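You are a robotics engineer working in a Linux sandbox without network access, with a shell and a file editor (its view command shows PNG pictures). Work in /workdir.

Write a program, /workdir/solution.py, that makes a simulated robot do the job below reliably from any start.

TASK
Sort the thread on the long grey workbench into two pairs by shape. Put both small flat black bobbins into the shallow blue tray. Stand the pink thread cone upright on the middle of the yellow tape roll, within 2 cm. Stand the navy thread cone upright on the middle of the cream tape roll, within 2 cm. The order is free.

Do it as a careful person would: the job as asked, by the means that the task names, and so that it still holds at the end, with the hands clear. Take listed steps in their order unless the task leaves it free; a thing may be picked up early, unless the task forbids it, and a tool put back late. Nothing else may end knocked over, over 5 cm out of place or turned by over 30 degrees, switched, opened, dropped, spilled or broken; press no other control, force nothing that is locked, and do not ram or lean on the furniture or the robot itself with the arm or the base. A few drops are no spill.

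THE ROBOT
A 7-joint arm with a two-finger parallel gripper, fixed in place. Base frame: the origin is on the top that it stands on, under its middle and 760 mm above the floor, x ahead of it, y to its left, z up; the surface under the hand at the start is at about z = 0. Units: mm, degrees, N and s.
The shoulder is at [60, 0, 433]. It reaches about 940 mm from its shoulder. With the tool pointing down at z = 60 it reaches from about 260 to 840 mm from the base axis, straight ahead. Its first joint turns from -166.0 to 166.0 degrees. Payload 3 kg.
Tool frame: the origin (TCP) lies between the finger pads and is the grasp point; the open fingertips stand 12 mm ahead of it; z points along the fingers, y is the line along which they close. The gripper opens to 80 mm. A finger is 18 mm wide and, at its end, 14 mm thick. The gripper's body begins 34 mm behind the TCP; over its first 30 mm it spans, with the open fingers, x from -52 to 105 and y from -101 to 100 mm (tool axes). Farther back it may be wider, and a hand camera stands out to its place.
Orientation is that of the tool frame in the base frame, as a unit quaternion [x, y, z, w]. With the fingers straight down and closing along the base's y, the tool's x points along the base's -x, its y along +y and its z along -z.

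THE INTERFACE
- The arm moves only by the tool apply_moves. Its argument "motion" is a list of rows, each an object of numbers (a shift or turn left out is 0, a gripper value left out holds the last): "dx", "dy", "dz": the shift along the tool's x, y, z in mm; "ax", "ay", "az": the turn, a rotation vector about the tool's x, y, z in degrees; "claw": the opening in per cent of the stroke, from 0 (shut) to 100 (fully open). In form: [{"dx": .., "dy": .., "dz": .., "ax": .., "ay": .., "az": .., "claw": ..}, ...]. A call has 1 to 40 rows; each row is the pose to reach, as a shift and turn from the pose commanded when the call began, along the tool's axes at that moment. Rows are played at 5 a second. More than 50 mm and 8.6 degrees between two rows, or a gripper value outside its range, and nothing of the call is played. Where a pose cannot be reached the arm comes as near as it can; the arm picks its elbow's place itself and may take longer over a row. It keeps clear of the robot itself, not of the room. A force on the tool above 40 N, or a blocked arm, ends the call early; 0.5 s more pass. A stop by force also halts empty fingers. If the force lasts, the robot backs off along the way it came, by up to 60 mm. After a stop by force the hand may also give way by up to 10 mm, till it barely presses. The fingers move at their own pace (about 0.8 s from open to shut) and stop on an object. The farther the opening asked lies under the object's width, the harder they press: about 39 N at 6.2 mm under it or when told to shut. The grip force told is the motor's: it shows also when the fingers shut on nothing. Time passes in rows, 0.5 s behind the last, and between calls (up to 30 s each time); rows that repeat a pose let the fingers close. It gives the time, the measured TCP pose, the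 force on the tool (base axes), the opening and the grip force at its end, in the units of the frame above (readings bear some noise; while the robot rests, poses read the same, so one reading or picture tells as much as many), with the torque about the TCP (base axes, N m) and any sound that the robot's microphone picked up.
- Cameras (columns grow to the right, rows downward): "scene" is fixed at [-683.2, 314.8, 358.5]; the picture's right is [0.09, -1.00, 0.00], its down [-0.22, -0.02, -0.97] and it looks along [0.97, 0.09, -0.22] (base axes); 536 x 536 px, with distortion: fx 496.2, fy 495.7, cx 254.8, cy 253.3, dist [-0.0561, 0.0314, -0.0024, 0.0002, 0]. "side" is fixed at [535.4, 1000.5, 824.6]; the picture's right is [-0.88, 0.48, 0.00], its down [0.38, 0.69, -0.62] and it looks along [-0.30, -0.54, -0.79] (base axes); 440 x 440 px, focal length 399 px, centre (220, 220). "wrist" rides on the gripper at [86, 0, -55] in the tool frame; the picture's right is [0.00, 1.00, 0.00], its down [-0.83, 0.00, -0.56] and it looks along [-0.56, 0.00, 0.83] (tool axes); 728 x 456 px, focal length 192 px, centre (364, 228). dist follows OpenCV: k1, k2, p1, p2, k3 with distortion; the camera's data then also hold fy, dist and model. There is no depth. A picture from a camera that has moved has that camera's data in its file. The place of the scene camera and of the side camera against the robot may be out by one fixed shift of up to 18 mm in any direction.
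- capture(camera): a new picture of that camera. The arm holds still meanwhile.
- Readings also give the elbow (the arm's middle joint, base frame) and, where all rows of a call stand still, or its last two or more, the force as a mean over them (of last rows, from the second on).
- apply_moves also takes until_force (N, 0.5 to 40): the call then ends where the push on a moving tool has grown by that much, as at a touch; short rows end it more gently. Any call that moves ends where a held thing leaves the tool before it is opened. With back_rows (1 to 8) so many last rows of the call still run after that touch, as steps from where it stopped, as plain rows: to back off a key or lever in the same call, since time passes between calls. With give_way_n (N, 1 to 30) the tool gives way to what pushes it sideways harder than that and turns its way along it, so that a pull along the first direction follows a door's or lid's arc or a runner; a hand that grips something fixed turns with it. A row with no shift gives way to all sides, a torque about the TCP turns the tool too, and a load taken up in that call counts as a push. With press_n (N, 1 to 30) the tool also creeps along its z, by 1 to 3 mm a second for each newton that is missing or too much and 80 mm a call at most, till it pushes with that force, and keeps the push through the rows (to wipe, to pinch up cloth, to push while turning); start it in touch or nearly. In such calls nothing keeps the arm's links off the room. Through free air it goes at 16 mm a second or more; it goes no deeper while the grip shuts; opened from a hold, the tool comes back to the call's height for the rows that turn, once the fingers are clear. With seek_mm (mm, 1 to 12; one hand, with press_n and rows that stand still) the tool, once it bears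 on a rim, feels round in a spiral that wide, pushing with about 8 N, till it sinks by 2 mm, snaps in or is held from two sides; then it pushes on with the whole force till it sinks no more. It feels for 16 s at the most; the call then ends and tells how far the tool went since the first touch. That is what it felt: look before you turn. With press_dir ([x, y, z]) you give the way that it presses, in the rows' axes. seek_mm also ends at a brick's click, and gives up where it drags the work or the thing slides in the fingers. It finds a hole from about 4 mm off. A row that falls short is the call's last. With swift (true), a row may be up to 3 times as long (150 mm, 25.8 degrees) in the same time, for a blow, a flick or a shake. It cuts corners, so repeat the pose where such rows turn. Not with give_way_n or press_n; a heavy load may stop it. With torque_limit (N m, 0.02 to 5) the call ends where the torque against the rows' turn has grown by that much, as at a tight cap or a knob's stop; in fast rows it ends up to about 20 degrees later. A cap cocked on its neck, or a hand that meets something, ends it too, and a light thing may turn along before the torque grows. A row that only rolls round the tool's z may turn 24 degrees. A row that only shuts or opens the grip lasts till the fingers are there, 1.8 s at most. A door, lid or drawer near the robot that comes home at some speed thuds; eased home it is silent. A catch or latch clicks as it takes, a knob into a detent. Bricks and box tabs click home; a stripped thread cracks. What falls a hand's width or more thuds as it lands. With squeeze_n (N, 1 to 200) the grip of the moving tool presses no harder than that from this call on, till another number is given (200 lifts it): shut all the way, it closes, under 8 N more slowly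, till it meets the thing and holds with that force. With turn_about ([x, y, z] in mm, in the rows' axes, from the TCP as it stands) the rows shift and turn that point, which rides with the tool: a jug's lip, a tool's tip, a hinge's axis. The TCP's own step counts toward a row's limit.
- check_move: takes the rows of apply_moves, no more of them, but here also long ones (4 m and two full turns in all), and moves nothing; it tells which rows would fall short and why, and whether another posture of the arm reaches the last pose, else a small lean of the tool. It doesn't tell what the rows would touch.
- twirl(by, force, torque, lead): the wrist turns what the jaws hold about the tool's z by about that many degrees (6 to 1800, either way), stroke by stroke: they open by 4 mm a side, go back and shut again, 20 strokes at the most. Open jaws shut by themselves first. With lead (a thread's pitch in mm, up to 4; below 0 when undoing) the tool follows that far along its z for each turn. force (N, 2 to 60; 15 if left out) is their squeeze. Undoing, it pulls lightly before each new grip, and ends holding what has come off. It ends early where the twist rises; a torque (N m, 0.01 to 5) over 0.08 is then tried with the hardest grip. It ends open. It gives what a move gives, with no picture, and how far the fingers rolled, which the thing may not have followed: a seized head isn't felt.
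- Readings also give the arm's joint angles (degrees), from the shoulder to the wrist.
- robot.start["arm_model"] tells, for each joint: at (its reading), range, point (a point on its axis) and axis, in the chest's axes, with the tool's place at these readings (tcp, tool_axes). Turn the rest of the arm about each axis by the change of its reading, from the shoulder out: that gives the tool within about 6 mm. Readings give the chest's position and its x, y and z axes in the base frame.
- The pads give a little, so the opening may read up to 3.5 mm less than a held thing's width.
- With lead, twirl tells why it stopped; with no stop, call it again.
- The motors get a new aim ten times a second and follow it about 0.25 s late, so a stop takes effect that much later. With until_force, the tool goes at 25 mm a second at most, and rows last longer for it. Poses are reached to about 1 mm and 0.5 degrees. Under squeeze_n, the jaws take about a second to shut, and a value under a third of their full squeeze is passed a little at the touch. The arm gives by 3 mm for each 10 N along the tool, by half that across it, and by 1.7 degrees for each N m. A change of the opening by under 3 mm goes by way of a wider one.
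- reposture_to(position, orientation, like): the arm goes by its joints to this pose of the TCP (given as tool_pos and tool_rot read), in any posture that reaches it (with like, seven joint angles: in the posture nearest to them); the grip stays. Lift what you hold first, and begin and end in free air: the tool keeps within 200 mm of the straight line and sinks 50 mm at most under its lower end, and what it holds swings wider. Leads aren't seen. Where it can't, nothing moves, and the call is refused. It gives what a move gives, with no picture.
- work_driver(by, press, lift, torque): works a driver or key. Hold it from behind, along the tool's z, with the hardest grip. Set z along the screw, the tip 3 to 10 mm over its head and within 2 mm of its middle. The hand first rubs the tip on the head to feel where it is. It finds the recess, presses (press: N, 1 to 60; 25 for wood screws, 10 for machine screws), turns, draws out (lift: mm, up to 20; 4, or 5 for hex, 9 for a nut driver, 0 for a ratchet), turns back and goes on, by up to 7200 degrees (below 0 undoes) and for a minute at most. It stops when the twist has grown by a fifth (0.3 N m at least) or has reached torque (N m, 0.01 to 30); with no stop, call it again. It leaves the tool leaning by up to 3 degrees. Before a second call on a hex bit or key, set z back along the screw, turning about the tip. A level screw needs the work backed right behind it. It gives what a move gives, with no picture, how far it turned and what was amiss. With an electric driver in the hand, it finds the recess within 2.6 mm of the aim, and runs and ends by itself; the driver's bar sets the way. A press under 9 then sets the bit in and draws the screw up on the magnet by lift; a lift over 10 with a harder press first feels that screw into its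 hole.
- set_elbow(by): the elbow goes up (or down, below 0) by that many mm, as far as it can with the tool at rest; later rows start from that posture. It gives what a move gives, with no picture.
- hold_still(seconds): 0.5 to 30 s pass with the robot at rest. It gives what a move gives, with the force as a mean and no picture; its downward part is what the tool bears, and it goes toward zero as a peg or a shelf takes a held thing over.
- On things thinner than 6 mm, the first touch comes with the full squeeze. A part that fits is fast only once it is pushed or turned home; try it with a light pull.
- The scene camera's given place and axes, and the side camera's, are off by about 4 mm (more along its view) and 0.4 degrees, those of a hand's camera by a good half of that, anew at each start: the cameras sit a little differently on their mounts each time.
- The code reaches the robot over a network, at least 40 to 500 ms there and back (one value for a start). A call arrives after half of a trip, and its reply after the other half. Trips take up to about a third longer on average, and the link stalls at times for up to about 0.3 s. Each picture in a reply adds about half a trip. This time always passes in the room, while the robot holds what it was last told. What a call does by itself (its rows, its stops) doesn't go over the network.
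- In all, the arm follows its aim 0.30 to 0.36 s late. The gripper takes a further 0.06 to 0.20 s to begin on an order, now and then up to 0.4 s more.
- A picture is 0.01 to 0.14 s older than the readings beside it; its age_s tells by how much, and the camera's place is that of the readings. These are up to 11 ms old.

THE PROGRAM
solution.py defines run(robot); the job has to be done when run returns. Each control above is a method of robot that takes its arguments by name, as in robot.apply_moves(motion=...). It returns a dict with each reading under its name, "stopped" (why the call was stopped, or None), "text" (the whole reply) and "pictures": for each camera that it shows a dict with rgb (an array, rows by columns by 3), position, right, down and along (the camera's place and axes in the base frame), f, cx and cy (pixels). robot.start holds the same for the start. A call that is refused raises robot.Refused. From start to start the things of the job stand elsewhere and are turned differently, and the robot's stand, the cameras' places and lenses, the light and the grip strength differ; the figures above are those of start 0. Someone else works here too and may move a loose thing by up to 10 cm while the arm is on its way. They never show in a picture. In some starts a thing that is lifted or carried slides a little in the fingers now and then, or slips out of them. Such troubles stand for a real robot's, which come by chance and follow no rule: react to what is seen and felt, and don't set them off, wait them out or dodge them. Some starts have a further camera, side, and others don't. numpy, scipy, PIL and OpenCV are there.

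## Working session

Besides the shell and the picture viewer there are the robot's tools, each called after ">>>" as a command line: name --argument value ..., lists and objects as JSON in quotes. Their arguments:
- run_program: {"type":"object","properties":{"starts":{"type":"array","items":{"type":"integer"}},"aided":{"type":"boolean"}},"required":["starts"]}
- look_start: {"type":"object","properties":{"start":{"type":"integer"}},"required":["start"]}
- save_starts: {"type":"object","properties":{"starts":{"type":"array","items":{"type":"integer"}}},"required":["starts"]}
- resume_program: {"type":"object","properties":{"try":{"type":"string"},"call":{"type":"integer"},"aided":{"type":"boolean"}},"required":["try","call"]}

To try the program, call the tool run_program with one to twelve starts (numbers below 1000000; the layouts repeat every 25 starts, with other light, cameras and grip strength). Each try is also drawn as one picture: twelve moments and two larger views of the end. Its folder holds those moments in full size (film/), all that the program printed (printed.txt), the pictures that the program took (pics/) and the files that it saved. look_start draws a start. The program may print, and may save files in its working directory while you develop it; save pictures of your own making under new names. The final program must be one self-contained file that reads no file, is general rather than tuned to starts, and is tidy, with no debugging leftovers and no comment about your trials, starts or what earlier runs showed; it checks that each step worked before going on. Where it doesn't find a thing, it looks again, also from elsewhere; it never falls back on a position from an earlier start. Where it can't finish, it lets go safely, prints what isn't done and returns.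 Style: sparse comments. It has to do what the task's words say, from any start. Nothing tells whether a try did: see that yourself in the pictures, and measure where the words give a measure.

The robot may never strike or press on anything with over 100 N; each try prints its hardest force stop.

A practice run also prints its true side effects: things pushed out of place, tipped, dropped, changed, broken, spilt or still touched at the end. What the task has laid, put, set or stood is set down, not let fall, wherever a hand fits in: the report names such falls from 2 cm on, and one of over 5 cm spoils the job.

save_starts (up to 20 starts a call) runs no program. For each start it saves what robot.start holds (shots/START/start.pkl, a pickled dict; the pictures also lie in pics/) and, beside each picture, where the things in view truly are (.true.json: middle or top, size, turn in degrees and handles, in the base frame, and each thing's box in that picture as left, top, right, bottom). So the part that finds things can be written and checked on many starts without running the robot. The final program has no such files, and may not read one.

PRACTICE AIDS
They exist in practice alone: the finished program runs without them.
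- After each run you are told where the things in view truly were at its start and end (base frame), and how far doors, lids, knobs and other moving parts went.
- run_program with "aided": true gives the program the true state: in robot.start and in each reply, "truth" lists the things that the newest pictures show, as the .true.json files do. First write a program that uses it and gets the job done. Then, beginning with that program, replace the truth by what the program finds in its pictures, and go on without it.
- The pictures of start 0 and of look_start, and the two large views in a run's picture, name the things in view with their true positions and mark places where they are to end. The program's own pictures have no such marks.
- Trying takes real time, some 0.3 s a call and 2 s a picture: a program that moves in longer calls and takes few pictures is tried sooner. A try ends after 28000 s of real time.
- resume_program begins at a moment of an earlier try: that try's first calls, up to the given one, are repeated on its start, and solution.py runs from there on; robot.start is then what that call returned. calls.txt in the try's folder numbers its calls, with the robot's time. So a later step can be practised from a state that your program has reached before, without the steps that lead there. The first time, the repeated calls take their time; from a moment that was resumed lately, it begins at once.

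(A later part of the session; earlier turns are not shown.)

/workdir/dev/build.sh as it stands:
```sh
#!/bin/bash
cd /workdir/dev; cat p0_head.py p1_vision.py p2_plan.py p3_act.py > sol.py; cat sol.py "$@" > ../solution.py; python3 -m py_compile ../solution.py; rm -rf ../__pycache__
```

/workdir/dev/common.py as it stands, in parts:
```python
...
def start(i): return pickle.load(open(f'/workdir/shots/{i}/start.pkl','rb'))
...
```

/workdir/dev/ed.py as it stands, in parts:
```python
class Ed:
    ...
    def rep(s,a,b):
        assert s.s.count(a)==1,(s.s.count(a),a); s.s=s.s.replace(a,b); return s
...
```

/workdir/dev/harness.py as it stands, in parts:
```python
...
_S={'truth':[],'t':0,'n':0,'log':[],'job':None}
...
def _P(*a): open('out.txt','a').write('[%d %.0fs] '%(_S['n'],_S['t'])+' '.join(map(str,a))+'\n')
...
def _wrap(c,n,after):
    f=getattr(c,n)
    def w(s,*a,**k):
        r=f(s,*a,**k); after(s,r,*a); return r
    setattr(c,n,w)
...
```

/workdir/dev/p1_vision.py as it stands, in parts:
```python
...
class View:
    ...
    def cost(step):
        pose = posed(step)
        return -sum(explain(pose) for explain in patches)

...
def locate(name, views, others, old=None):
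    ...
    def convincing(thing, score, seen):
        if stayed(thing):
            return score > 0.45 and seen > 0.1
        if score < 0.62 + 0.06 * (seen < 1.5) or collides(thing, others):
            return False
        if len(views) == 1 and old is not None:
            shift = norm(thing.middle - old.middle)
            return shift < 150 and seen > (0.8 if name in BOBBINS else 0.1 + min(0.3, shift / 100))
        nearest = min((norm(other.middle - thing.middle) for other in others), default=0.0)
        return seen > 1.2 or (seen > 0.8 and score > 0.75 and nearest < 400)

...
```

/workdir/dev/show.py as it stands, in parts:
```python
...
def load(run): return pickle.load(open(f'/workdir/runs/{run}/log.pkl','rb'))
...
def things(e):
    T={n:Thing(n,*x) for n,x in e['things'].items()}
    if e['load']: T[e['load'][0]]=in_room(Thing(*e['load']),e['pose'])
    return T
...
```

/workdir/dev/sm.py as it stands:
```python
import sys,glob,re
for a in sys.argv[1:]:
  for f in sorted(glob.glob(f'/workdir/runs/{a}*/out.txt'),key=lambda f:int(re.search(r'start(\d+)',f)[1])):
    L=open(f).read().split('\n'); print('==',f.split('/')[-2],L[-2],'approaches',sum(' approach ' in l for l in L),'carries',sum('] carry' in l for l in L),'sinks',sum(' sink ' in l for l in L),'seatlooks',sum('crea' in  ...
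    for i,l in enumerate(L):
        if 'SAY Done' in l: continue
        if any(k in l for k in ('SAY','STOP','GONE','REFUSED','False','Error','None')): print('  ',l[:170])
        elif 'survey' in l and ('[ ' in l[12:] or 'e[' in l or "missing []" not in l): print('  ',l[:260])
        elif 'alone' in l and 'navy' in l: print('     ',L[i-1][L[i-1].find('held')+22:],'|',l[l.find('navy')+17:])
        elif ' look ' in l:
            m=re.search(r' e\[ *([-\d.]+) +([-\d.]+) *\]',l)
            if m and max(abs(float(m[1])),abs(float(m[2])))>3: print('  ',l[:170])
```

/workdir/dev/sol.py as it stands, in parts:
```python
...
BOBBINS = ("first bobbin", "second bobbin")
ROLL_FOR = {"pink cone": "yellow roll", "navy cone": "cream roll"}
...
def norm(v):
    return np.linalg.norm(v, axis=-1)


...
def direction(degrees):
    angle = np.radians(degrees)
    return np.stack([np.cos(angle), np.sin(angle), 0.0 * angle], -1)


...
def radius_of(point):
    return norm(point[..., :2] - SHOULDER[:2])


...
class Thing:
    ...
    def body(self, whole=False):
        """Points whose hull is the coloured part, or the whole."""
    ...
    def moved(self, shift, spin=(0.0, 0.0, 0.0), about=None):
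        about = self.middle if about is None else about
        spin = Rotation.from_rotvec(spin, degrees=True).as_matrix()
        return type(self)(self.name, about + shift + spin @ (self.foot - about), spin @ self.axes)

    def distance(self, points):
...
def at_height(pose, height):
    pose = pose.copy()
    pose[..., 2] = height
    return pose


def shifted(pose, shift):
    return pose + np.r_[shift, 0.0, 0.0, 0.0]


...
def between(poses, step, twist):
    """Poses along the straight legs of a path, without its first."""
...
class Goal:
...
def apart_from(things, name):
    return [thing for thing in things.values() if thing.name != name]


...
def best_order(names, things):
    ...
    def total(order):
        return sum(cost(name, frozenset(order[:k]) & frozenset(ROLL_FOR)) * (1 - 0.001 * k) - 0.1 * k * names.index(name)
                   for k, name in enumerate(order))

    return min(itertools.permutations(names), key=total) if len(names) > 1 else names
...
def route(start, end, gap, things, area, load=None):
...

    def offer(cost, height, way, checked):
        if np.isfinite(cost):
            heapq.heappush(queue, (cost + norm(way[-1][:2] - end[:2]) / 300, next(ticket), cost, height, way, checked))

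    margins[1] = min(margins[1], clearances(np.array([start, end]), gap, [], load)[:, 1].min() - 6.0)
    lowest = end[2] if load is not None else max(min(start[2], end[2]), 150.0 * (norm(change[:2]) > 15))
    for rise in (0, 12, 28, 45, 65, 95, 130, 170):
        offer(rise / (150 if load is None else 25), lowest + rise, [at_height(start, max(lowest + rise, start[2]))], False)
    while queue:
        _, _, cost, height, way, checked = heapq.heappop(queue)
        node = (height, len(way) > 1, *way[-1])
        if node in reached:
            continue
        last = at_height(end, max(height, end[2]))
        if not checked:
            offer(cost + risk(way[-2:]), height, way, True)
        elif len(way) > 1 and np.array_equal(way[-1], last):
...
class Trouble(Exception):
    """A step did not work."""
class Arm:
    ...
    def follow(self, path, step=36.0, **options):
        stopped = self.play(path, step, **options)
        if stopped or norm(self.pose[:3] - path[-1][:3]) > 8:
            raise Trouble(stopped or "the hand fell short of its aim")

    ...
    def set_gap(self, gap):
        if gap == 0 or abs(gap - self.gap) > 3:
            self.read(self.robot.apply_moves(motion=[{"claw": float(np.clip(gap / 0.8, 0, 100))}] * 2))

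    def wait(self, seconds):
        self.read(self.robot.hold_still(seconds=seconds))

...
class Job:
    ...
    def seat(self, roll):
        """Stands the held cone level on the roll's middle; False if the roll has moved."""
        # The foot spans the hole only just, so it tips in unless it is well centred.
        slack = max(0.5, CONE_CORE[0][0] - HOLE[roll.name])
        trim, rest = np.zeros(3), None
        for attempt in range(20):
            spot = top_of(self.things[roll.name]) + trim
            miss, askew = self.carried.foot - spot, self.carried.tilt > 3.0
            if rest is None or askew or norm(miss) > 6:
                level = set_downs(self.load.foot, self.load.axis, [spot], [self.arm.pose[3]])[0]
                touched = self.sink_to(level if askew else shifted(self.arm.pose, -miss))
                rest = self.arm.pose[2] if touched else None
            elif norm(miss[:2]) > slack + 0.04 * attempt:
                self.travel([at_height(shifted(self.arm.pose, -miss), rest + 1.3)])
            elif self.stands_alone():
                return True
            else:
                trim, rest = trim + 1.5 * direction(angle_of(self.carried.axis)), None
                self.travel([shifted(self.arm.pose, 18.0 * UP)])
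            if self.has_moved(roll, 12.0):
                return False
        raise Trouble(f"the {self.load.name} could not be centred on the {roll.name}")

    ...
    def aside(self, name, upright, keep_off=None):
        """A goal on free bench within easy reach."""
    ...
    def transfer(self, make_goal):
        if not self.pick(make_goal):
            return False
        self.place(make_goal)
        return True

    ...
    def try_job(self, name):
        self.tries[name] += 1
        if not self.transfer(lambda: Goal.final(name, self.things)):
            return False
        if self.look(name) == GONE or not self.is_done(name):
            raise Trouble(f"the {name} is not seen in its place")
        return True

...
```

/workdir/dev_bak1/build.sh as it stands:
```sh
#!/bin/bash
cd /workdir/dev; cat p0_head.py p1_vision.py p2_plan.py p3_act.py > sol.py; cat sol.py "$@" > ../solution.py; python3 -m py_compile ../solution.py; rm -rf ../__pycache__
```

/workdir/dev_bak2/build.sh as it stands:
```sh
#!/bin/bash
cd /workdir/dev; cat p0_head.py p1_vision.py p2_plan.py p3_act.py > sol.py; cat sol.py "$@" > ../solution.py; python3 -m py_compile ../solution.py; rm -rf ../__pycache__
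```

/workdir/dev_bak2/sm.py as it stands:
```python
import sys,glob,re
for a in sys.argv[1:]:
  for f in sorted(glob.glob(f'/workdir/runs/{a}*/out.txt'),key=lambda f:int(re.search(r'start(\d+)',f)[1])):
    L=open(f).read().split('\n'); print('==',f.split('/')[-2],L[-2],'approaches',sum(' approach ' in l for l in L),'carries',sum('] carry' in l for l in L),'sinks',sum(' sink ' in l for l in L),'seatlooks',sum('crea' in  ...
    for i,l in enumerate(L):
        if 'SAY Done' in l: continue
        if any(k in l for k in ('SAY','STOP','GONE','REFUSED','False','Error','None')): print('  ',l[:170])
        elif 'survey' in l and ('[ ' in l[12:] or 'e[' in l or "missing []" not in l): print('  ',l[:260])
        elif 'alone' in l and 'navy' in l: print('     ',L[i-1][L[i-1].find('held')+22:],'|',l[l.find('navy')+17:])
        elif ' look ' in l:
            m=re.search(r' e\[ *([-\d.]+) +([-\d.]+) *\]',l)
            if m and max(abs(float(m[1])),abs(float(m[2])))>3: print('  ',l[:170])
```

View /workdir/pics/z.png

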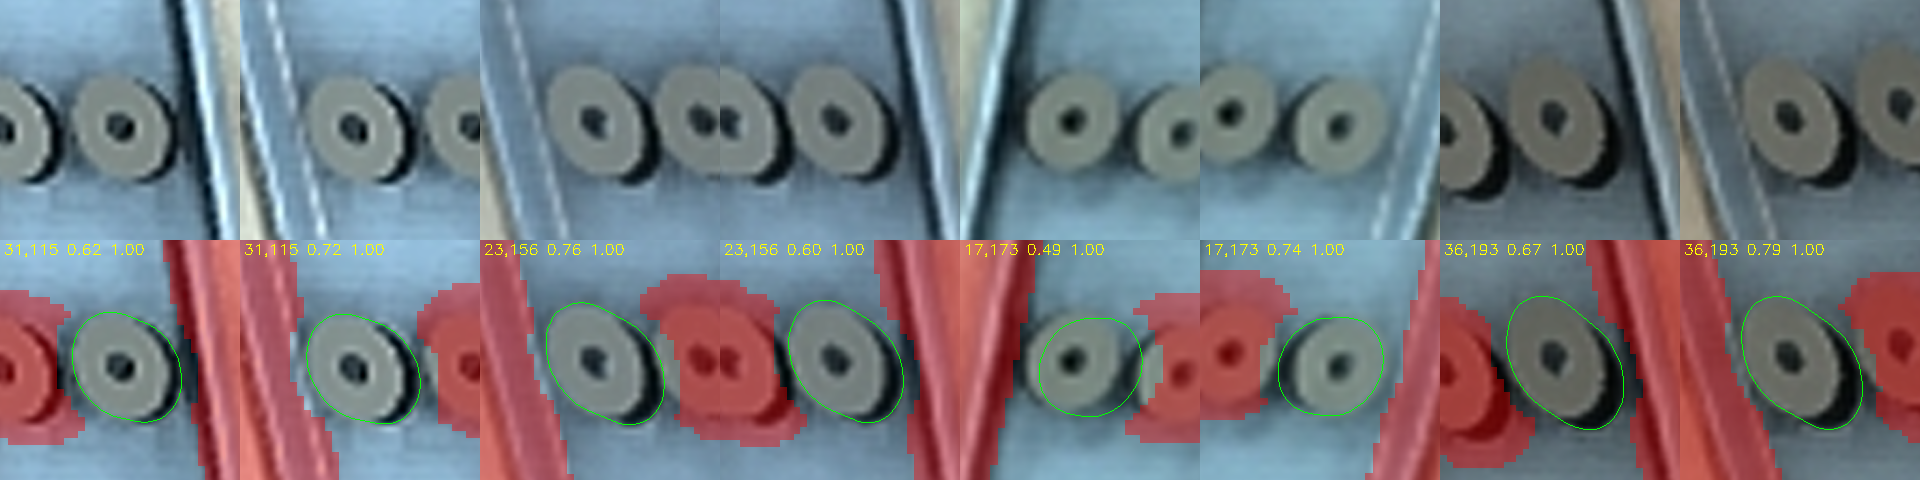

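```bash
cd /workdir/dev && export OMP_NUM_THREADS=1 && python3 - <<'E'
from ed import Ed
with Ed('p1_vision.py') as e:
    e.rep("            return score > 0.45 and seen > 0.1\n","            return score > (0.33 if name in BOBBINS else 0.45) and seen > 0.1\n")
with Ed('p3_act.py') as e:
    e.rep("at_height(shifted(self.arm.pose, -miss), rest + 1.3)","at_height(shifted(self.arm.pose, -0.7 * miss), rest + 1.3)")
    e.rep("""        self.tries[name] += 1
""","""        self.tries[name] += 1
        if name in ROLL_FOR and self.things[name].tilt > 45:
            return self.transfer(lambda: self.aside(name, upright=True))
""")
with Ed('p2_plan.py') as e:
    e.rep("""        return sum(cost(name, frozenset(order[:k]) & frozenset(ROLL_FOR)) * (1 - 0.001 * k) - 0.1 * k * names.index(name)
                   for k, name in enumerate(order))
""","""        return sum(cost(name, frozenset(order[:k]) & frozenset(ROLL_FOR)) * (1 - 0.001 * k)
                   - 0.1 * k * names.index(name) for k, name in enumerate(order))
""")
    e.rep("""        offer(rise / (150 if load is None else 25), lowest + rise, [at_height(start, max(lowest + rise, start[2]))], False)
""","""        first = at_height(start, max(lowest + rise, start[2]))
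        offer(rise / (150 if load is None else 25), lowest + rise, [first], False)
""")
E
./build.sh harness.py; awk 'length>120' sol.py; ls; grep -l prelude *.py; python3 sm.py 018 019 | cut -c1-190 | head -120
```

```text
build.sh
col.py
common.py
data.py
ed.py
harness.py
lib0.py
only_survey.py
p0_head.py
p1_vision.py
p2_plan.py
p3_act.py
show.py
sm.py
sol.py
t2.py
t3.py
t4.py
t5.py
t6.py
t7.py
t_col.py
t_dbg.py
t_empty.py
t_fp.py
t_fp2.py
t_hand.py
t_hand2.py
t_one.py
t_plan.py
t_score.py
t_start.py
t_survey.py
t_tile.py
x.py
harness.py
== 018_start2 [133 200s] real 320 cpu 24 approaches 5 carries 4 sinks 4 seatlooks 6
   [22 39s]   look z44 GONE firs[557 446   5] e[ 48.8 -47.8] 
       tilt0.2 e[0.7 1.5] T4 gap 44.2 miss [-0.4  0.6  1. ] true [-1. -1.] |  tilt1.8 e[0.3 0.8] T3
== 018_start3 [124 225s] real 339 cpu 19 approaches 5 carries 4 sinks 4 seatlooks 3
       tilt2.3 e[-1.9  1.3] gap 46.6 miss [-0.1 -0.2  1.4] true [0. 0.] |  tilt0.7 e[0.9 0.3]
== 018_start17 [173 308s] real 483 cpu 59 approaches 6 carries 4 sinks 4 seatlooks 3
   [48 102s] STOP stopped in row 16: the held thing left the tool; the commanded pose is now the measured on [225.7, 394.1, 126.2] [-0.2, 0.7, 0.5] 0.0
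   [48 102s] SAY Looking again: stopped in row 16: the held thing left the tool; the commanded pose is now the measured one
   [99 179s] STOP stopped in row 10: the held thing left the tool; the commanded pose is now the measured on [299.7, 666.2, 72.9] [0.1, 0.1, -0.5] 0.0
   [99 179s] SAY Looking again: stopped in row 10: the held thing left the tool; the commanded pose is now the measured one
       tilt0.6 e[0.2 0.1] gap 45.6 miss [-0.2  0.   0.6] true [0. 0.] |  tilt2.3 e[-0.   0.1]
== 018_start18 [140 256s] real 380 cpu 23 approaches 5 carries 4 sinks 4 seatlooks 2
   [70 134s] STOP stopped in row 8: the held thing left the tool; the commanded pose is now the measured one [691.6, -430.0, 157.2] [0.1, -0.3, -0.8] 0.0
   [70 134s] SAY Looking again: stopped in row 8: the held thing left the tool; the commanded pose is now the measured one
      00] tilt1.1 e[-0.2  0.1] gap 48.4 miss [-0.   0.4  0.1] true [-1.  1.] | 00] tilt1.3 e[-0.4 -0.1]
== 018_start19 [144 231s] real 375 cpu 34 approaches 5 carries 4 sinks 4 seatlooks 6
   [34 64s]   look z45 GONE firs[286 107   5] e[-56.4 -61.5] 
       tilt0.4 e[-0.9 -0.1] gap 47.6 miss [-0.1  0.1  1.2] true [1. 1.] |  tilt3.1 e[0.1 0.5]
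   [144 231s] survey ye 1.4 | cr 0.4 | pi 2.1 | navy[672 580 101] tilt3.1 e[0.2 2. ] | tr 3.8 | sp 2.9 | fi 3.9 | se 3.6 missing [] open 0
== 018_start21 [119 187s] real 298 cpu 21 approaches 4 carries 4 sinks 4 seatlooks 5
      00] tilt1.5 e[-1.   1.4] gap 47.1 miss [-0.4  0.4  0.9] true [0. 0.] | 01] tilt1.8 e[-1.1  1.4]
== 018_start22 [152 234s] real 391 cpu 29 approaches 5 carries 4 sinks 9 seatlooks 4
      01] tilt0.8 e[0.1 0.1] gap 48.1 miss [0.1 0.4 1.3] true [0. 1.] | 01] tilt1.0 e[-1.   0.2]
   [152 234s] survey ye 2.3 | cr 0.6 | pink[928 -82  70] tilt3.8 e[-1.7  1.5] | na 0.7 | tr 1.5 | sp 0.7 | fi 1.5 | se 1.5 missing [] open 0
== 018_start23 [159 262s] real 445 cpu 61 approaches 6 carries 4 sinks 4 seatlooks 5
       tilt1.1 e[-1.2 -0.1] gap 44.0 miss [-0.5 -0.   2.2] true [-1.  0.] |  tilt0.3 e[ 0.3 -0.1]
   [107 168s] STOP stopped in row 17: the held thing left the tool; the commanded pose is now the measured on [659.1, 182.0, 72.9] [-0.7, 0.1, -0.1] 0.0
   [107 168s] SAY Looking again: stopped in row 17: the held thing left the tool; the commanded pose is now the measured one
   [146 238s]   look z201 GONE firs[675 103   9] tilt0.4 e[ 0.9 -0.3] 
   [146 238s] SAY Looking again: the first bobbin is not seen in its place
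== 018_start24 [131 185s] real 302 cpu 32 approaches 4 carries 4 sinks 4 seatlooks 4
       tilt1.5 e[-1.8  0. ] gap 46.8 miss [-0.  -0.3  1.8] true [-1. -1.] |  tilt1.7 e[1.  0.8]
== 018_start30 [160 238s] real 393 cpu 28 approaches 5 carries 4 sinks 4 seatlooks 6
   [26 46s] STOP stopped in row 25: the held thing left the tool; the commanded pose is now the measured on [423.7, 566.6, 77.9] [0.2, -1.7, -0.4] 0.5
   [26 46s] SAY Looking again: stopped in row 25: the held thing left the tool; the commanded pose is now the measured one
       tilt0.2 e[-0.7 -0.3] gap 46.7 miss [-0.2 -0.1  1.5] true [0. 0.] |  tilt1.9 e[-0.7 -0.8]
== 019_start26 [142 217s] real 327 cpu 32 approaches 5 carries 4 sinks 4 seatlooks 11
       tilt0.3 e[-0.1 -0.1] T1 gap 47.9 miss [-0.1 -0.6  0.9] true [ 0. -1.] |  tilt0.8 e[0.6 0.7]
== 019_start31 [118 180s] real 267 cpu 25 approaches 5 carries 4 sinks 4 seatlooks 2
       tilt0.4 e[-0.2 -0.3] gap 48.0 miss [ 0.1  0.5 -0.9] true [0. 1.] |  tilt0.4 e[-0.3  0.5]
== 019_start32 [118 180s] real 293 cpu 32 approaches 4 carries 4 sinks 4 seatlooks 6
       tilt0.4 e[0.4 0.6] gap 46.2 miss [-0.4  0.5  1. ] true [-1.  0.] |  tilt1.5 e[0.3 0.9]
== 019_start33 [118 167s] real 253 cpu 22 approaches 4 carries 4 sinks 4 seatlooks 4
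       tilt1.1 e[0.8 0.6] gap 47.5 miss [ 0.3 -0.2 -1.1] true [0. 0.] |  tilt1.2 e[1.  0.5]
== 019_start34 [115 188s] real 308 cpu 39 approaches 4 carries 4 sinks 4 seatlooks 2
       tilt0.2 e[-0.2 -0.5] gap 47.5 miss [-0.   0.1 -1.1] true [0. 0.] |  tilt1.0 e[1.3 0.6]
== 019_start35 [113 178s] real 273 cpu 35 approaches 4 carries 4 sinks 4 seatlooks 3
       tilt0.9 e[0.4 0.3] gap 48.0 miss [-0.2 -0.2  1.1] true [-1.  0.] |  tilt0.5 e[0.9 0.5]
== 019_start36 [196 338s] real 479 cpu 66 approaches 6 carries 6 sinks 5 seatlooks 3
   [67 112s] STOP stopped in row 9: the held thing left the tool; the commanded pose is now the measured one [800.7, -263.8, 116.6] [-0.2, -0.6, 0.0] 0.0
   [67 112s] SAY Looking again: stopped in row 9: the held thing left the tool; the commanded pose is now the measured one
   [98 176s] survey ye 2.1 | cr 0.7 | pink[ 768 -230   30] tilt83.6 e[ 1.6 -1.9] T86 | na 1.4 | tr 1.4 | sp 0.3 | se 0.7 | fi 3.2 missing [] open 2
   [120 215s] SAY Looking again: the yellow roll is no longer where it was
      01] tilt1.3 e[ 0.5 -0.4] T1 gap 45.0 miss [-0.3  0.2  1.4] true [1. 0.] | 98] tilt0.4 e[ 0.8 -0.3]
== 019_start37 [139 195s] real 294 cpu 20 approaches 5 carries 4 sinks 4 seatlooks 5
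   [87 132s] STOP stopped in row 8: the held thing left the tool; the commanded pose is now the measured one [883.8, 87.8, 150.1] [-0.1, 1.7, 0.6] 0.0
   [87 132s] SAY Looking again: stopped in row 8: the held thing left the tool; the commanded pose is now the measured one
       tilt2.6 e[0.9 0.2] T1 gap 47.2 miss [-0.6 -0.1  0.5] true [ 1. -1.] |  tilt1.0 e[0.7 0. ]
== 019_start39 [124 169s] real 249 cpu 16 approaches 5 carries 4 sinks 4 seatlooks 3
       tilt0.5 e[-0.3 -0. ] gap 48.7 miss [-0.4 -0.1  0. ] true [0. 0.] |  tilt0.4 e[0.3 0.4]
== 019_start40 [116 155s] real 238 cpu 23 approaches 4 carries 4 sinks 4 seatlooks 3
   [56 81s]   look z201  seco[550 377   9] tilt0.4 e[0.5 5.6] 
       tilt1.1 e[0.6 0.8] gap 48.2 miss [-0.4 -0.1  0.5] true [-1.  0.] |  tilt1.6 e[0.2 0.5]
== 019_start45 [122 189s] real 299 cpu 42 approaches 4 carries 4 sinks 4 seatlooks 3
   [57 94s]   look z200  seco[649 132   9] tilt0.2 e[ 3.5 -3.3] 
       tilt0.6 e[0.9 1. ] gap 48.6 miss [-0.2  0.2  0.5] true [-1. -1.] |  tilt0.8 e[0.9 0.4]
== 019_start79 [121 192s] real 284 cpu 22 approaches 4 carries 4 sinks 4 seatlooks 5
      00] tilt0.9 e[-0.3 -0.5] gap 48.0 miss [-0.4  0.4  0.2] true [-1.  1.] | 98] tilt1.3 e[ 0.5 -0.7]
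```

```bash
cd /workdir/dev && export OMP_NUM_THREADS=1 && cat > x_moved.py <<'E'
_done=set()
def _fake(s,r,g):
    if not r or s.load is None: return
    sup=ROLL_FOR.get(s.load.name,'tray')
    if sup in _done: return
    _done.add(sup); rng=np.random.default_rng(int(abs(s.arm.pose[0])*10))
    for _ in range(200):
        d=rng.uniform(30,100)*direction(rng.uniform(0,360)); t=s.things[sup].moved(d)
        if min(o.distance(t.body()).min() for o in apart_from(s.things,sup)+[s.carried])>15 and 380<radius_of(t.foot)<800:
            t.doubt=s.things[sup].doubt; s.things[sup]=t; _P('SAY fake',sup,d); return
_wrap(Job,'pick',_fake)
E
./build.sh harness.py x_moved.py; sed -n 60,72p /workdir/runs/019_start36/calls.txt | cut -c1-150
```

```text
60 101.0 s apply_moves
61 102.8 s apply_moves
62 103.0 s capture
63 107.0 s apply_moves
64 107.2 s capture
65 109.7 s apply_moves
66 109.9 s check_move
67 112.3 s apply_moves
68 114.0 s hold_still
69 115.2 s apply_moves
70 117.5 s apply_moves
71 119.6 s apply_moves
72 119.8 s check_move
```

>>> run_program --starts '[27,28,41,43,44,46]' --aided true

```text
start 27: the program ran to its end; ended at 208 s after 140 calls; force stops 0; side effects: none; picture: runs/020_start27/film.png
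truly, at the start (base frame, mm): full bobbin middle [325.0, 35.0, 5.0], turned 39.0 degrees; bobbin tray top [432.0, 422.0, 2.0], turned 31.0 degrees; full bobbin middle [557.0, 446.0, 5.0], turned 75.0 degrees; pink thread cone middle [526.0, 223.0, 55.0], turned 173.0 degrees; yellow tape roll middle [307.0, 187.0, 7.0], turned 6.0 degrees; navy thread cone middle [649.0, 369.0, 55.0], turned -100.0 degrees; masking tape roll middle [610.0, 688.0, 23.0], turned 121.0 degrees; bobbin tray middle [432.0, 422.0, 8.0], turned 31.0 degrees; thread spool middle [521.0, 379.0, 22.0], turned 45.0 degrees
truly, at the end (base frame, mm): full bobbin middle [425.0, 436.0, 9.0], turned 159.0 degrees; bobbin tray top [433.0, 423.0, 2.0], turned 31.0 degrees; full bobbin middle [441.0, 410.0, 9.0], turned 98.0 degrees; pink thread cone middle [309.0, 188.0, 68.0], turned -172.0 degrees; yellow tape roll middle [307.0, 187.0, 7.0], turned 6.0 degrees; navy thread cone middle [610.0, 688.0, 99.0], turned -108.0 degrees; masking tape roll middle [610.0, 688.0, 23.0], turned 121.0 degrees; thread spool middle [521.0, 379.0, 22.0], turned 45.0 degrees; bobbin tray middle [433.0, 423.0, 8.0], turned 31.0 degrees

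start 28: the program ran to its end; ended at 189 s after 127 calls; force stops 0; side effects: none; picture: runs/020_start28/film.png
truly, at the start (base frame, mm): full bobbin middle [321.0, -11.0, 5.0], turned 9.0 degrees; bobbin tray top [507.0, 236.0, 2.0], turned -3.0 degrees; full bobbin middle [483.0, 171.0, 5.0], turned 96.0 degrees; pink thread cone middle [621.0, 58.0, 55.0], turned 107.0 degrees; yellow tape roll middle [111.0, 299.0, 7.0], turned -48.0 degrees; navy thread cone middle [929.0, 6.0, 55.0], turned -124.0 degrees; masking tape roll middle [665.0, 274.0, 23.0], turned -166.0 degrees; bobbin tray middle [507.0, 236.0, 8.0], turned -3.0 degrees
truly, at the end (base frame, mm): full bobbin middle [509.0, 251.0, 9.0], turned 99.0 degrees; bobbin tray top [508.0, 236.0, 2.0], turned -3.0 degrees; full bobbin middle [508.0, 222.0, 9.0], turned 105.0 degrees; pink thread cone middle [111.0, 300.0, 68.0], turned -177.0 degrees; yellow tape roll middle [111.0, 299.0, 7.0], turned -48.0 degrees; navy thread cone middle [664.0, 274.0, 99.0], turned -132.0 degrees; masking tape roll middle [665.0, 274.0, 23.0], turned -166.0 degrees; thread spool middle [524.0, 100.0, 22.0], turned 0.0 degrees; bobbin tray middle [508.0, 236.0, 8.0], turned -3.0 degrees

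start 41: the program ran to its end; ended at 269 s after 157 calls; force stops 0; side effects: none; picture: runs/020_start41/film.png
truly, at the start (base frame, mm): full bobbin middle [243.0, -642.0, 5.0], turned -44.0 degrees; bobbin tray top [214.0, -508.0, 2.0], turned 167.0 degrees; full bobbin middle [133.0, -460.0, 5.0], turned 134.0 degrees; pink thread cone middle [494.0, -716.0, 55.0], turned 76.0 degrees; yellow tape roll middle [445.0, -499.0, 7.0], turned -122.0 degrees; navy thread cone middle [262.0, -344.0, 55.0], turned 149.0 degrees; masking tape roll middle [19.0, -210.0, 23.0], turned 97.0 degrees; thread spool middle [308.0, -450.0, 22.0], turned 135.0 degrees; bobbin tray middle [214.0, -508.0, 8.0], turned 167.0 degrees
truly, at the end (base frame, mm): full bobbin middle [215.0, -494.0, 9.0], turned -17.0 degrees; bobbin tray top [213.0, -508.0, 2.0], turned 167.0 degrees; full bobbin middle [209.0, -522.0, 9.0], turned 45.0 degrees; pink thread cone middle [447.0, -500.0, 68.0], turned 88.0 degrees; yellow tape roll middle [446.0, -499.0, 7.0], turned -122.0 degrees; navy thread cone middle [19.0, -210.0, 99.0], turned 111.0 degrees; masking tape roll middle [19.0, -210.0, 23.0], turned 97.0 degrees; thread spool middle [308.0, -450.0, 22.0], turned 135.0 degrees; bobbin tray middle [213.0, -508.0, 8.0], turned 167.0 degrees

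start 43: the program ran to its end; ended at 247 s after 171 calls; force stops 0; side effects: none; picture: runs/020_start43/film.png
truly, at the start (base frame, mm): full bobbin middle [223.0, 117.0, 5.0], turned -95.0 degrees; bobbin tray top [612.0, -95.0, 2.0], turned -45.0 degrees; full bobbin middle [616.0, -494.0, 5.0], turned -144.0 degrees; pink thread cone middle [366.0, -129.0, 55.0], turned -34.0 degrees; yellow tape roll middle [379.0, -15.0, 7.0], turned 43.0 degrees; navy thread cone middle [684.0, -466.0, 55.0], turned 143.0 degrees; masking tape roll middle [747.0, -215.0, 23.0], turned -45.0 degrees; thread spool middle [506.0, -201.0, 22.0], turned -45.0 degrees; bobbin tray middle [612.0, -95.0, 8.0], turned -45.0 degrees
truly, at the end (base frame, mm): full bobbin middle [623.0, -85.0, 9.0], turned -60.0 degrees; bobbin tray top [613.0, -94.0, 2.0], turned -45.0 degrees; full bobbin middle [604.0, -104.0, 9.0], turned -80.0 degrees; pink thread cone middle [380.0, -16.0, 68.0], turned -28.0 degrees; yellow tape roll middle [379.0, -15.0, 7.0], turned 43.0 degrees; navy thread cone middle [747.0, -215.0, 99.0], turned 159.0 degrees; masking tape roll middle [747.0, -215.0, 23.0], turned -45.0 degrees; thread spool middle [506.0, -201.0, 22.0], turned -45.0 degrees; bobbin tray middle [613.0, -94.0, 8.0], turned -45.0 degrees

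start 44: the program ran to its end; ended at 204 s after 143 calls; force stops 0; side effects: none; picture: runs/020_start44/film.png
truly, at the start (base frame, mm): full bobbin middle [285.0, 105.0, 5.0], turned 148.0 degrees; bobbin tray top [474.0, 618.0, 2.0], turned -118.0 degrees; full bobbin middle [614.0, 204.0, 5.0], turned 139.0 degrees; pink thread cone middle [583.0, 272.0, 55.0], turned -146.0 degrees; yellow tape roll middle [429.0, 173.0, 7.0], turned -79.0 degrees; navy thread cone middle [537.0, 361.0, 55.0], turned -136.0 degrees; masking tape roll middle [671.0, 578.0, 23.0], turned -10.0 degrees; thread spool middle [454.0, 313.0, 22.0], turned 45.0 degrees; bobbin tray middle [474.0, 618.0, 8.0], turned -118.0 degrees
truly, at the end (base frame, mm): full bobbin middle [483.0, 613.0, 9.0], turned 72.0 degrees; bobbin tray top [474.0, 618.0, 2.0], turned -118.0 degrees; full bobbin middle [459.0, 625.0, 9.0], turned 94.0 degrees; pink thread cone middle [431.0, 174.0, 68.0], turned 162.0 degrees; yellow tape roll middle [429.0, 173.0, 7.0], turned -79.0 degrees; navy thread cone middle [671.0, 578.0, 99.0], turned -136.0 degrees; masking tape roll middle [671.0, 578.0, 23.0], turned -10.0 degrees; thread spool middle [454.0, 313.0, 22.0], turned 45.0 degrees; bobbin tray middle [474.0, 618.0, 8.0], turned -118.0 degrees

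start 46: the program ran to its end; ended at 220 s after 153 calls; force stops 0; side effects: none; picture: runs/020_start46/film.png
truly, at the start (base frame, mm): full bobbin middle [836.0, 45.0, 5.0], turned 9.0 degrees; bobbin tray top [433.0, -299.0, 2.0], turned -153.0 degrees; full bobbin middle [659.0, -181.0, 5.0], turned -145.0 degrees; pink thread cone middle [571.0, -215.0, 55.0], turned 74.0 degrees; yellow tape roll middle [837.0, -77.0, 7.0], turned 49.0 degrees; navy thread cone middle [350.0, -131.0, 55.0], turned -53.0 degrees; masking tape roll middle [186.0, -268.0, 23.0], turned 131.0 degrees; thread spool middle [600.0, -140.0, 22.0], turned 180.0 degrees
truly, at the end (base frame, mm): full bobbin middle [427.0, -287.0, 9.0], turned -5.0 degrees; bobbin tray top [433.0, -299.0, 2.0], turned -153.0 degrees; full bobbin middle [439.0, -312.0, 9.0], turned 155.0 degrees; pink thread cone middle [838.0, -77.0, 68.0], turned 142.0 degrees; yellow tape roll middle [837.0, -77.0, 7.0], turned 49.0 degrees; navy thread cone middle [185.0, -268.0, 99.0], turned -91.0 degrees; masking tape roll middle [186.0, -268.0, 23.0], turned 131.0 degrees; thread spool middle [600.0, -140.0, 22.0], turned 180.0 degrees; bobbin tray middle [433.0, -299.0, 8.0], turned -153.0 degrees
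```

```bash
cd /workdir/dev && python3 sm.py 020 | cut -c1-200; ./build.sh harness.py
```

```text
== 020_start27 [140 207s] real 336 cpu 28 approaches 4 carries 8 sinks 4 seatlooks 8
   [24 45s] SAY fake tray [ 21.9 -94.4   0. ]
   [28 54s]   look z45  tray[439 408   8] e[  7.3 -14.3] 
   [75 128s] SAY fake yellow roll [54.6 48.3  0. ]
   [99 159s] SAY fake cream roll [-63.7 -68.    0. ]
   [102 163s]   look z153 GONE crea[546 620  22] e[-63.9 -67.6] held navy[546 620 121] tilt1.2 e[0.1 0.3] gap 44.3 miss [-0.5 -1.  21.5] true [-64. -68.]
   [105 166s]   look z166 HIDDEN crea[546 620  22] e[-63.9 -67.6] held navy[499 561 134] tilt1.2 e[0.4 0.9] gap 44.3 miss [-47.1 -60.5  34.5] true [-111. -128.]
       tilt0.3 e[0.2 0.5] T1 gap 44.3 miss [-0.5 -0.1  0.3] true [-1. -1.] |  tilt0.8 e[-0.5 -0.2]
== 020_start28 [127 188s] real 297 cpu 19 approaches 4 carries 7 sinks 4 seatlooks 6
   [24 40s] SAY fake tray [-14.3  81.3   0. ]
   [67 105s] SAY fake yellow roll [-28.7  94.2   0. ]
   [92 146s] SAY fake cream roll [-25.   19.8   0. ]
       tilt0.3 e[-0.7 -0.3] gap 46.1 miss [-0.4 -0.5 -0.5] true [-1.  0.] |  tilt0.9 e[-0.2 -0.3]
== 020_start41 [157 268s] real 413 cpu 43 approaches 6 carries 5 sinks 4 seatlooks 5
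   [24 50s] SAY fake tray [21.2 67.8  0. ]
   [26 53s] STOP stopped in row 12: the held thing left the tool; the commanded pose is now the measured on [240.0, -600.7, 43.8] [-0.6, 0.2, -0.1] 0.2
   [26 53s] SAY Looking again: stopped in row 12: the held thing left the tool; the commanded pose is now the measured one
   [103 196s] SAY fake yellow roll [-39.9 -61.    0. ]
      02] tilt1.5 e[ 0.1 -0.9] T1 gap 45.5 miss [-0.2 -0.3  2.6] true [1. 1.] | 98] tilt0.3 e[ 0.7 -0.5]
== 020_start43 [171 247s] real 393 cpu 29 approaches 7 carries 5 sinks 4 seatlooks 2
   [24 38s] SAY fake tray [  4.3 -33.9   0. ]
   [26 42s] STOP stopped in row 11: the held thing left the tool; the commanded pose is now the measured on [319.0, 38.9, 59.5] [-0.1, 0.0, 0.4] 0.2
   [26 42s] SAY Looking again: stopped in row 11: the held thing left the tool; the commanded pose is now the measured one
   [76 123s] SAY fake yellow roll [ 75.3 -17.1   0. ]
   [100 153s] SAY fake cream roll [ 50.7 -41.3   0. ]
   [102 156s] STOP stopped in row 9: the held thing left the tool; the commanded pose is now the measured one [712.6, -414.9, 146.8] [-0.2, -1.3, -0.3] 0.0
   [102 156s] SAY Looking again: stopped in row 9: the held thing left the tool; the commanded pose is now the measured one
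      99] tilt0.6 e[-0.3 -0.4] gap 47.6 miss [-0.2 -0.2 -0.5] true [1. 0.] | 98] tilt0.6 e[ 0.6 -0.4]
== 020_start44 [143 204s] real 342 cpu 28 approaches 4 carries 7 sinks 4 seatlooks 7
   [25 50s] SAY fake tray [-92.9 -37.    0. ]
   [28 57s]   look z45 GONE tray[379 581   8] e[-94.9 -36.6] 
   [31 60s]   look z60 HIDDEN tray[379 581   8] e[-94.9 -36.6] 
   [34 62s]   look z59 GONE tray[379 581   8] e[-94.9 -36.6] 
   [56 94s] SAY fake yellow roll [96.8 -1.2  0. ]
   [103 159s] SAY fake cream roll [-56.1 -79.8   0. ]
   [106 162s]   look z149 GONE crea[615 499  22] e[-55.8 -78.8] held navy[616 498 119] tilt0.5 e[ 0.7 -0. ] gap 47.5 miss [ 0.3 -1.7 19.8] true [-56. -80.]
   [109 164s]   look z163 HIDDEN crea[615 499  22] e[-55.8 -78.8] held navy[556 452 134] tilt0.5 e[0.4 0.5] gap 47.5 miss [-58.8 -47.3  34.7] true [-115. -126.]
   [112 167s]   look z164 GONE crea[615 499  22] e[-55.8 -78.8] held navy[569 558 135] tilt0.4 e[0.5 0.1] gap 47.5 miss [-45.6  58.5  35.6] true [-102.  -20.]
       tilt0.5 e[0.5 0.3] gap 47.5 miss [ 0.3 -0.5  0.5] true [ 0. -1.] |  tilt0.6 e[ 0.5 -0.3]
== 020_start46 [153 220s] real 344 cpu 28 approaches 4 carries 7 sinks 4 seatlooks 4
   [43 76s] SAY fake yellow roll [-16.3  31.2   0. ]
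   [46 84s]   look z115 GONE yell[820 -46   7] e[-17.3  30.5] held pink[819 -47  88] tilt0.6 e[-0.9  0.3] gap 47.2 miss [-1.3 -0.2 19.8] true [-17.  30.]
   [49 86s]   look z129 HIDDEN yell[820 -46   7] e[-17.3  30.5] held pink[746 -37 103] tilt1.1 e[-0.4  0.7] gap 47.2 miss [-75.2   9.5  34.1] true [-91.  39.]
   [76 120s] SAY fake tray [37.1 33.8  0. ]
   [100 150s] SAY fake cream roll [ 66.7 -62.6   0. ]
      96] tilt2.4 e[ 1.6 -2.9] gap 47.1 miss [-0.2  0.3 -3.6] true [-1.  1.] | 97] tilt1.4 e[ 1.  -1.2]
```

>>> resume_program --try "019_start36" --call 68 --aided true

```text
start 36: the program ran to its end; ended at 368 s after 146 calls; force stops 0; side effects: none; picture: runs/021_start36/film.png
truly, at the start (base frame, mm): full bobbin middle [554.0, -145.0, 5.0], turned 79.0 degrees; bobbin tray top [500.0, -408.0, 2.0], turned 180.0 degrees; full bobbin middle [445.0, -222.0, 5.0], turned -148.0 degrees; pink thread cone middle [767.0, -181.0, 55.0], turned -12.0 degrees; yellow tape roll middle [812.0, -286.0, 7.0], turned 79.0 degrees; navy thread cone middle [421.0, -123.0, 55.0], turned -173.0 degrees; masking tape roll middle [143.0, -300.0, 23.0], turned -114.0 degrees; thread spool middle [500.0, -258.0, 22.0], turned 180.0 degrees; bobbin tray middle [500.0, -408.0, 8.0], turned 180.0 degrees
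truly, at the end (base frame, mm): full bobbin middle [501.0, -423.0, 9.0], turned -8.0 degrees; bobbin tray top [500.0, -409.0, 2.0], turned 180.0 degrees; full bobbin middle [501.0, -395.0, 9.0], turned 159.0 degrees; pink thread cone middle [813.0, -287.0, 68.0], turned -71.0 degrees; yellow tape roll middle [812.0, -286.0, 7.0], turned 79.0 degrees; navy thread cone middle [143.0, -300.0, 99.0], turned 128.0 degrees; masking tape roll middle [143.0, -300.0, 23.0], turned -114.0 degrees; bobbin tray middle [500.0, -409.0, 8.0], turned 180.0 degrees; thread spool middle [500.0, -258.0, 22.0], turned 180.0 degrees
```

```bash
cd /workdir/dev && cut -c1-170 /workdir/runs/021_start36/out.txt | grep -v ' look ' | head -40; cat > x_drop.py <<'E'
_done=set()
_travel=Job.travel
def _tr(s,path):
    if s.load is None or s.load.name in _done or len(path)<2: return _travel(s,path)
    _done.add(s.load.name); rng=np.random.default_rng(int(abs(s.arm.pose[0])*10))
    poses=between([s.arm.pose]+path,4.0,7.0); d=norm(poses[:,:2]-poses[-1,:2])
    lim=rng.uniform(5,70) if s.load.is_cone else rng.uniform(20,55)
    k=np.argmax(d<lim)
    s.arm.follow(list(poses[:k:4])+[poses[k]],20.0)
    _P('SAY inject drop',s.load.name,'%.0f'%lim)
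    s.arm.set_gap(80 if s.load.is_cone else 36); s.arm.wait(1.0); s.load=None
    raise Trouble('injected')
Job.travel=_tr
_S['max']=600
E
./build.sh harness.py x_drop.py
```

```text
[9 126s] mount [1.6 1.2 1.2] tint [  3.4 -11.8]
[27 189s] survey cr 1.2 | pink[ 766 -230   31] tilt84.9 e[ 0.3 -2.4] T86 | na 0.8 | tr 2.0 | sp 1.5 | fi 3.5 | se 3.8 | ye 1.6 missing [] open 2
[30 195s] approach pink cone None [ 770.  -242.9   32.5  107.2   -7.5    9.9] roll 126 clear 14.2 [ -34   60   18   70   -4   52 -130]
[36 205s] pick True [ 769.1 -241.    32.5  107.6   -7.2    9.8] 48.0
[38 210s] carry [ 600.  -210.    67.4   45.    -0.1  -75.1] roll 66 47.4 [ 18  78 -33  70 -19  91 -43]
[40 214s]   sink True dz 2.0
[46 225s] approach pink cone yellow roll [ 600.7 -209.3   84.9  -19.9    0.    14.9] roll 1 clear 54.1 [  1  34 -17 126  46  10 -36]
[50 233s] pick True [ 600.1 -209.1   85.2  -20.2    0.4   15.1] 47.7
[52 236s] STOP stopped in row 14: the held thing left the tool; the commanded pose is now the measured on [766.4, -270.4, 117.0] [-0.6, 0.0, -0.2] 0.2
[52 236s] SAY Looking again: stopped in row 14: the held thing left the tool; the commanded pose is now the measured one
[53 238s] let_go
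[59 250s] reposture [-52.7, -8.5, -5.5, 136.8, 2.3, 71.5, 8.0]
[69 261s] survey ye 2.3 | cr 1.5 | pi 2.0 | na 1.1 | tr 1.3 | sp 0.3 | fi 1.0 | se 1.4 missing [] open 2
[71 265s] approach pink cone yellow roll [ 689.7 -243.    82.9  -22.5    0.    15. ] roll -1 clear 102.8 [-28  42   6 108 -13  16  11]
[75 272s] pick True [ 689.5 -241.3   83.8  -22.9    0.2   15.4] 48.0
[77 275s] carry [ 811.  -288.2   97.8  -22.5    0.2   15.4] roll -2 48.0 [-25  66   6  65 -10  33   6]
[80 280s]   sink True dz -0.4
[84 283s]   alone True pink[ 813 -287   68] tilt1.2 e[-0.2  0.2]
[90 292s] approach navy cone cream roll [ 421.1 -124.1   80.9  -22.5    0.    -7.5] roll -4 clear 112.2 [-31  13  10 153  -6  21   7]
[96 301s] pick True [ 421.2 -124.1   81.5  -22.5   -0.1   -7.4] 46.9
[98 304s] STOP stopped in row 12: the held thing left the tool; the commanded pose is now the measured on [330.5, -180.6, 145.7] [0.6, -0.1, 0.0] 0.0
[98 304s] SAY Looking again: stopped in row 12: the held thing left the tool; the commanded pose is now the measured one
[99 306s] let_go
[113 323s] survey ye 1.0 | cr 1.4 | pi 1.9 | na 1.1 | tr 0.6 | sp 0.2 | fi 1.1 | se 1.2 missing [] open 1
[115 328s] approach navy cone cream roll [ 402.5 -135.9   80.9  -22.5    0.    -7.5] roll -1 clear 112.4 [-30  12   8 156  -6  20   6]
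[119 334s] pick True [ 402.6 -135.3   81.3  -22.3    0.1   -7.4] 45.6
[121 340s] carry [ 141.7 -300.4  126.3  -75.     0.1   -7.4] roll -0 44.0 [-58   8 -14 165  10  14  -7]
[124 344s]   sink True dz -0.4
[130 350s]   alone True navy[ 144 -300   99] tilt0.1 e[0.6 0.2]
[146 367s] survey ye 1.0 | cr 0.2 | pi 1.8 | na 1.0 | tr 1.3 | sp 0.1 | fi 0.8 | se 1.2 missing [] open 0
[146 367s] SAY Done: both bobbins lie in the tray and both cones stand on their rolls.
[146 367s] real 445 cpu 47
```

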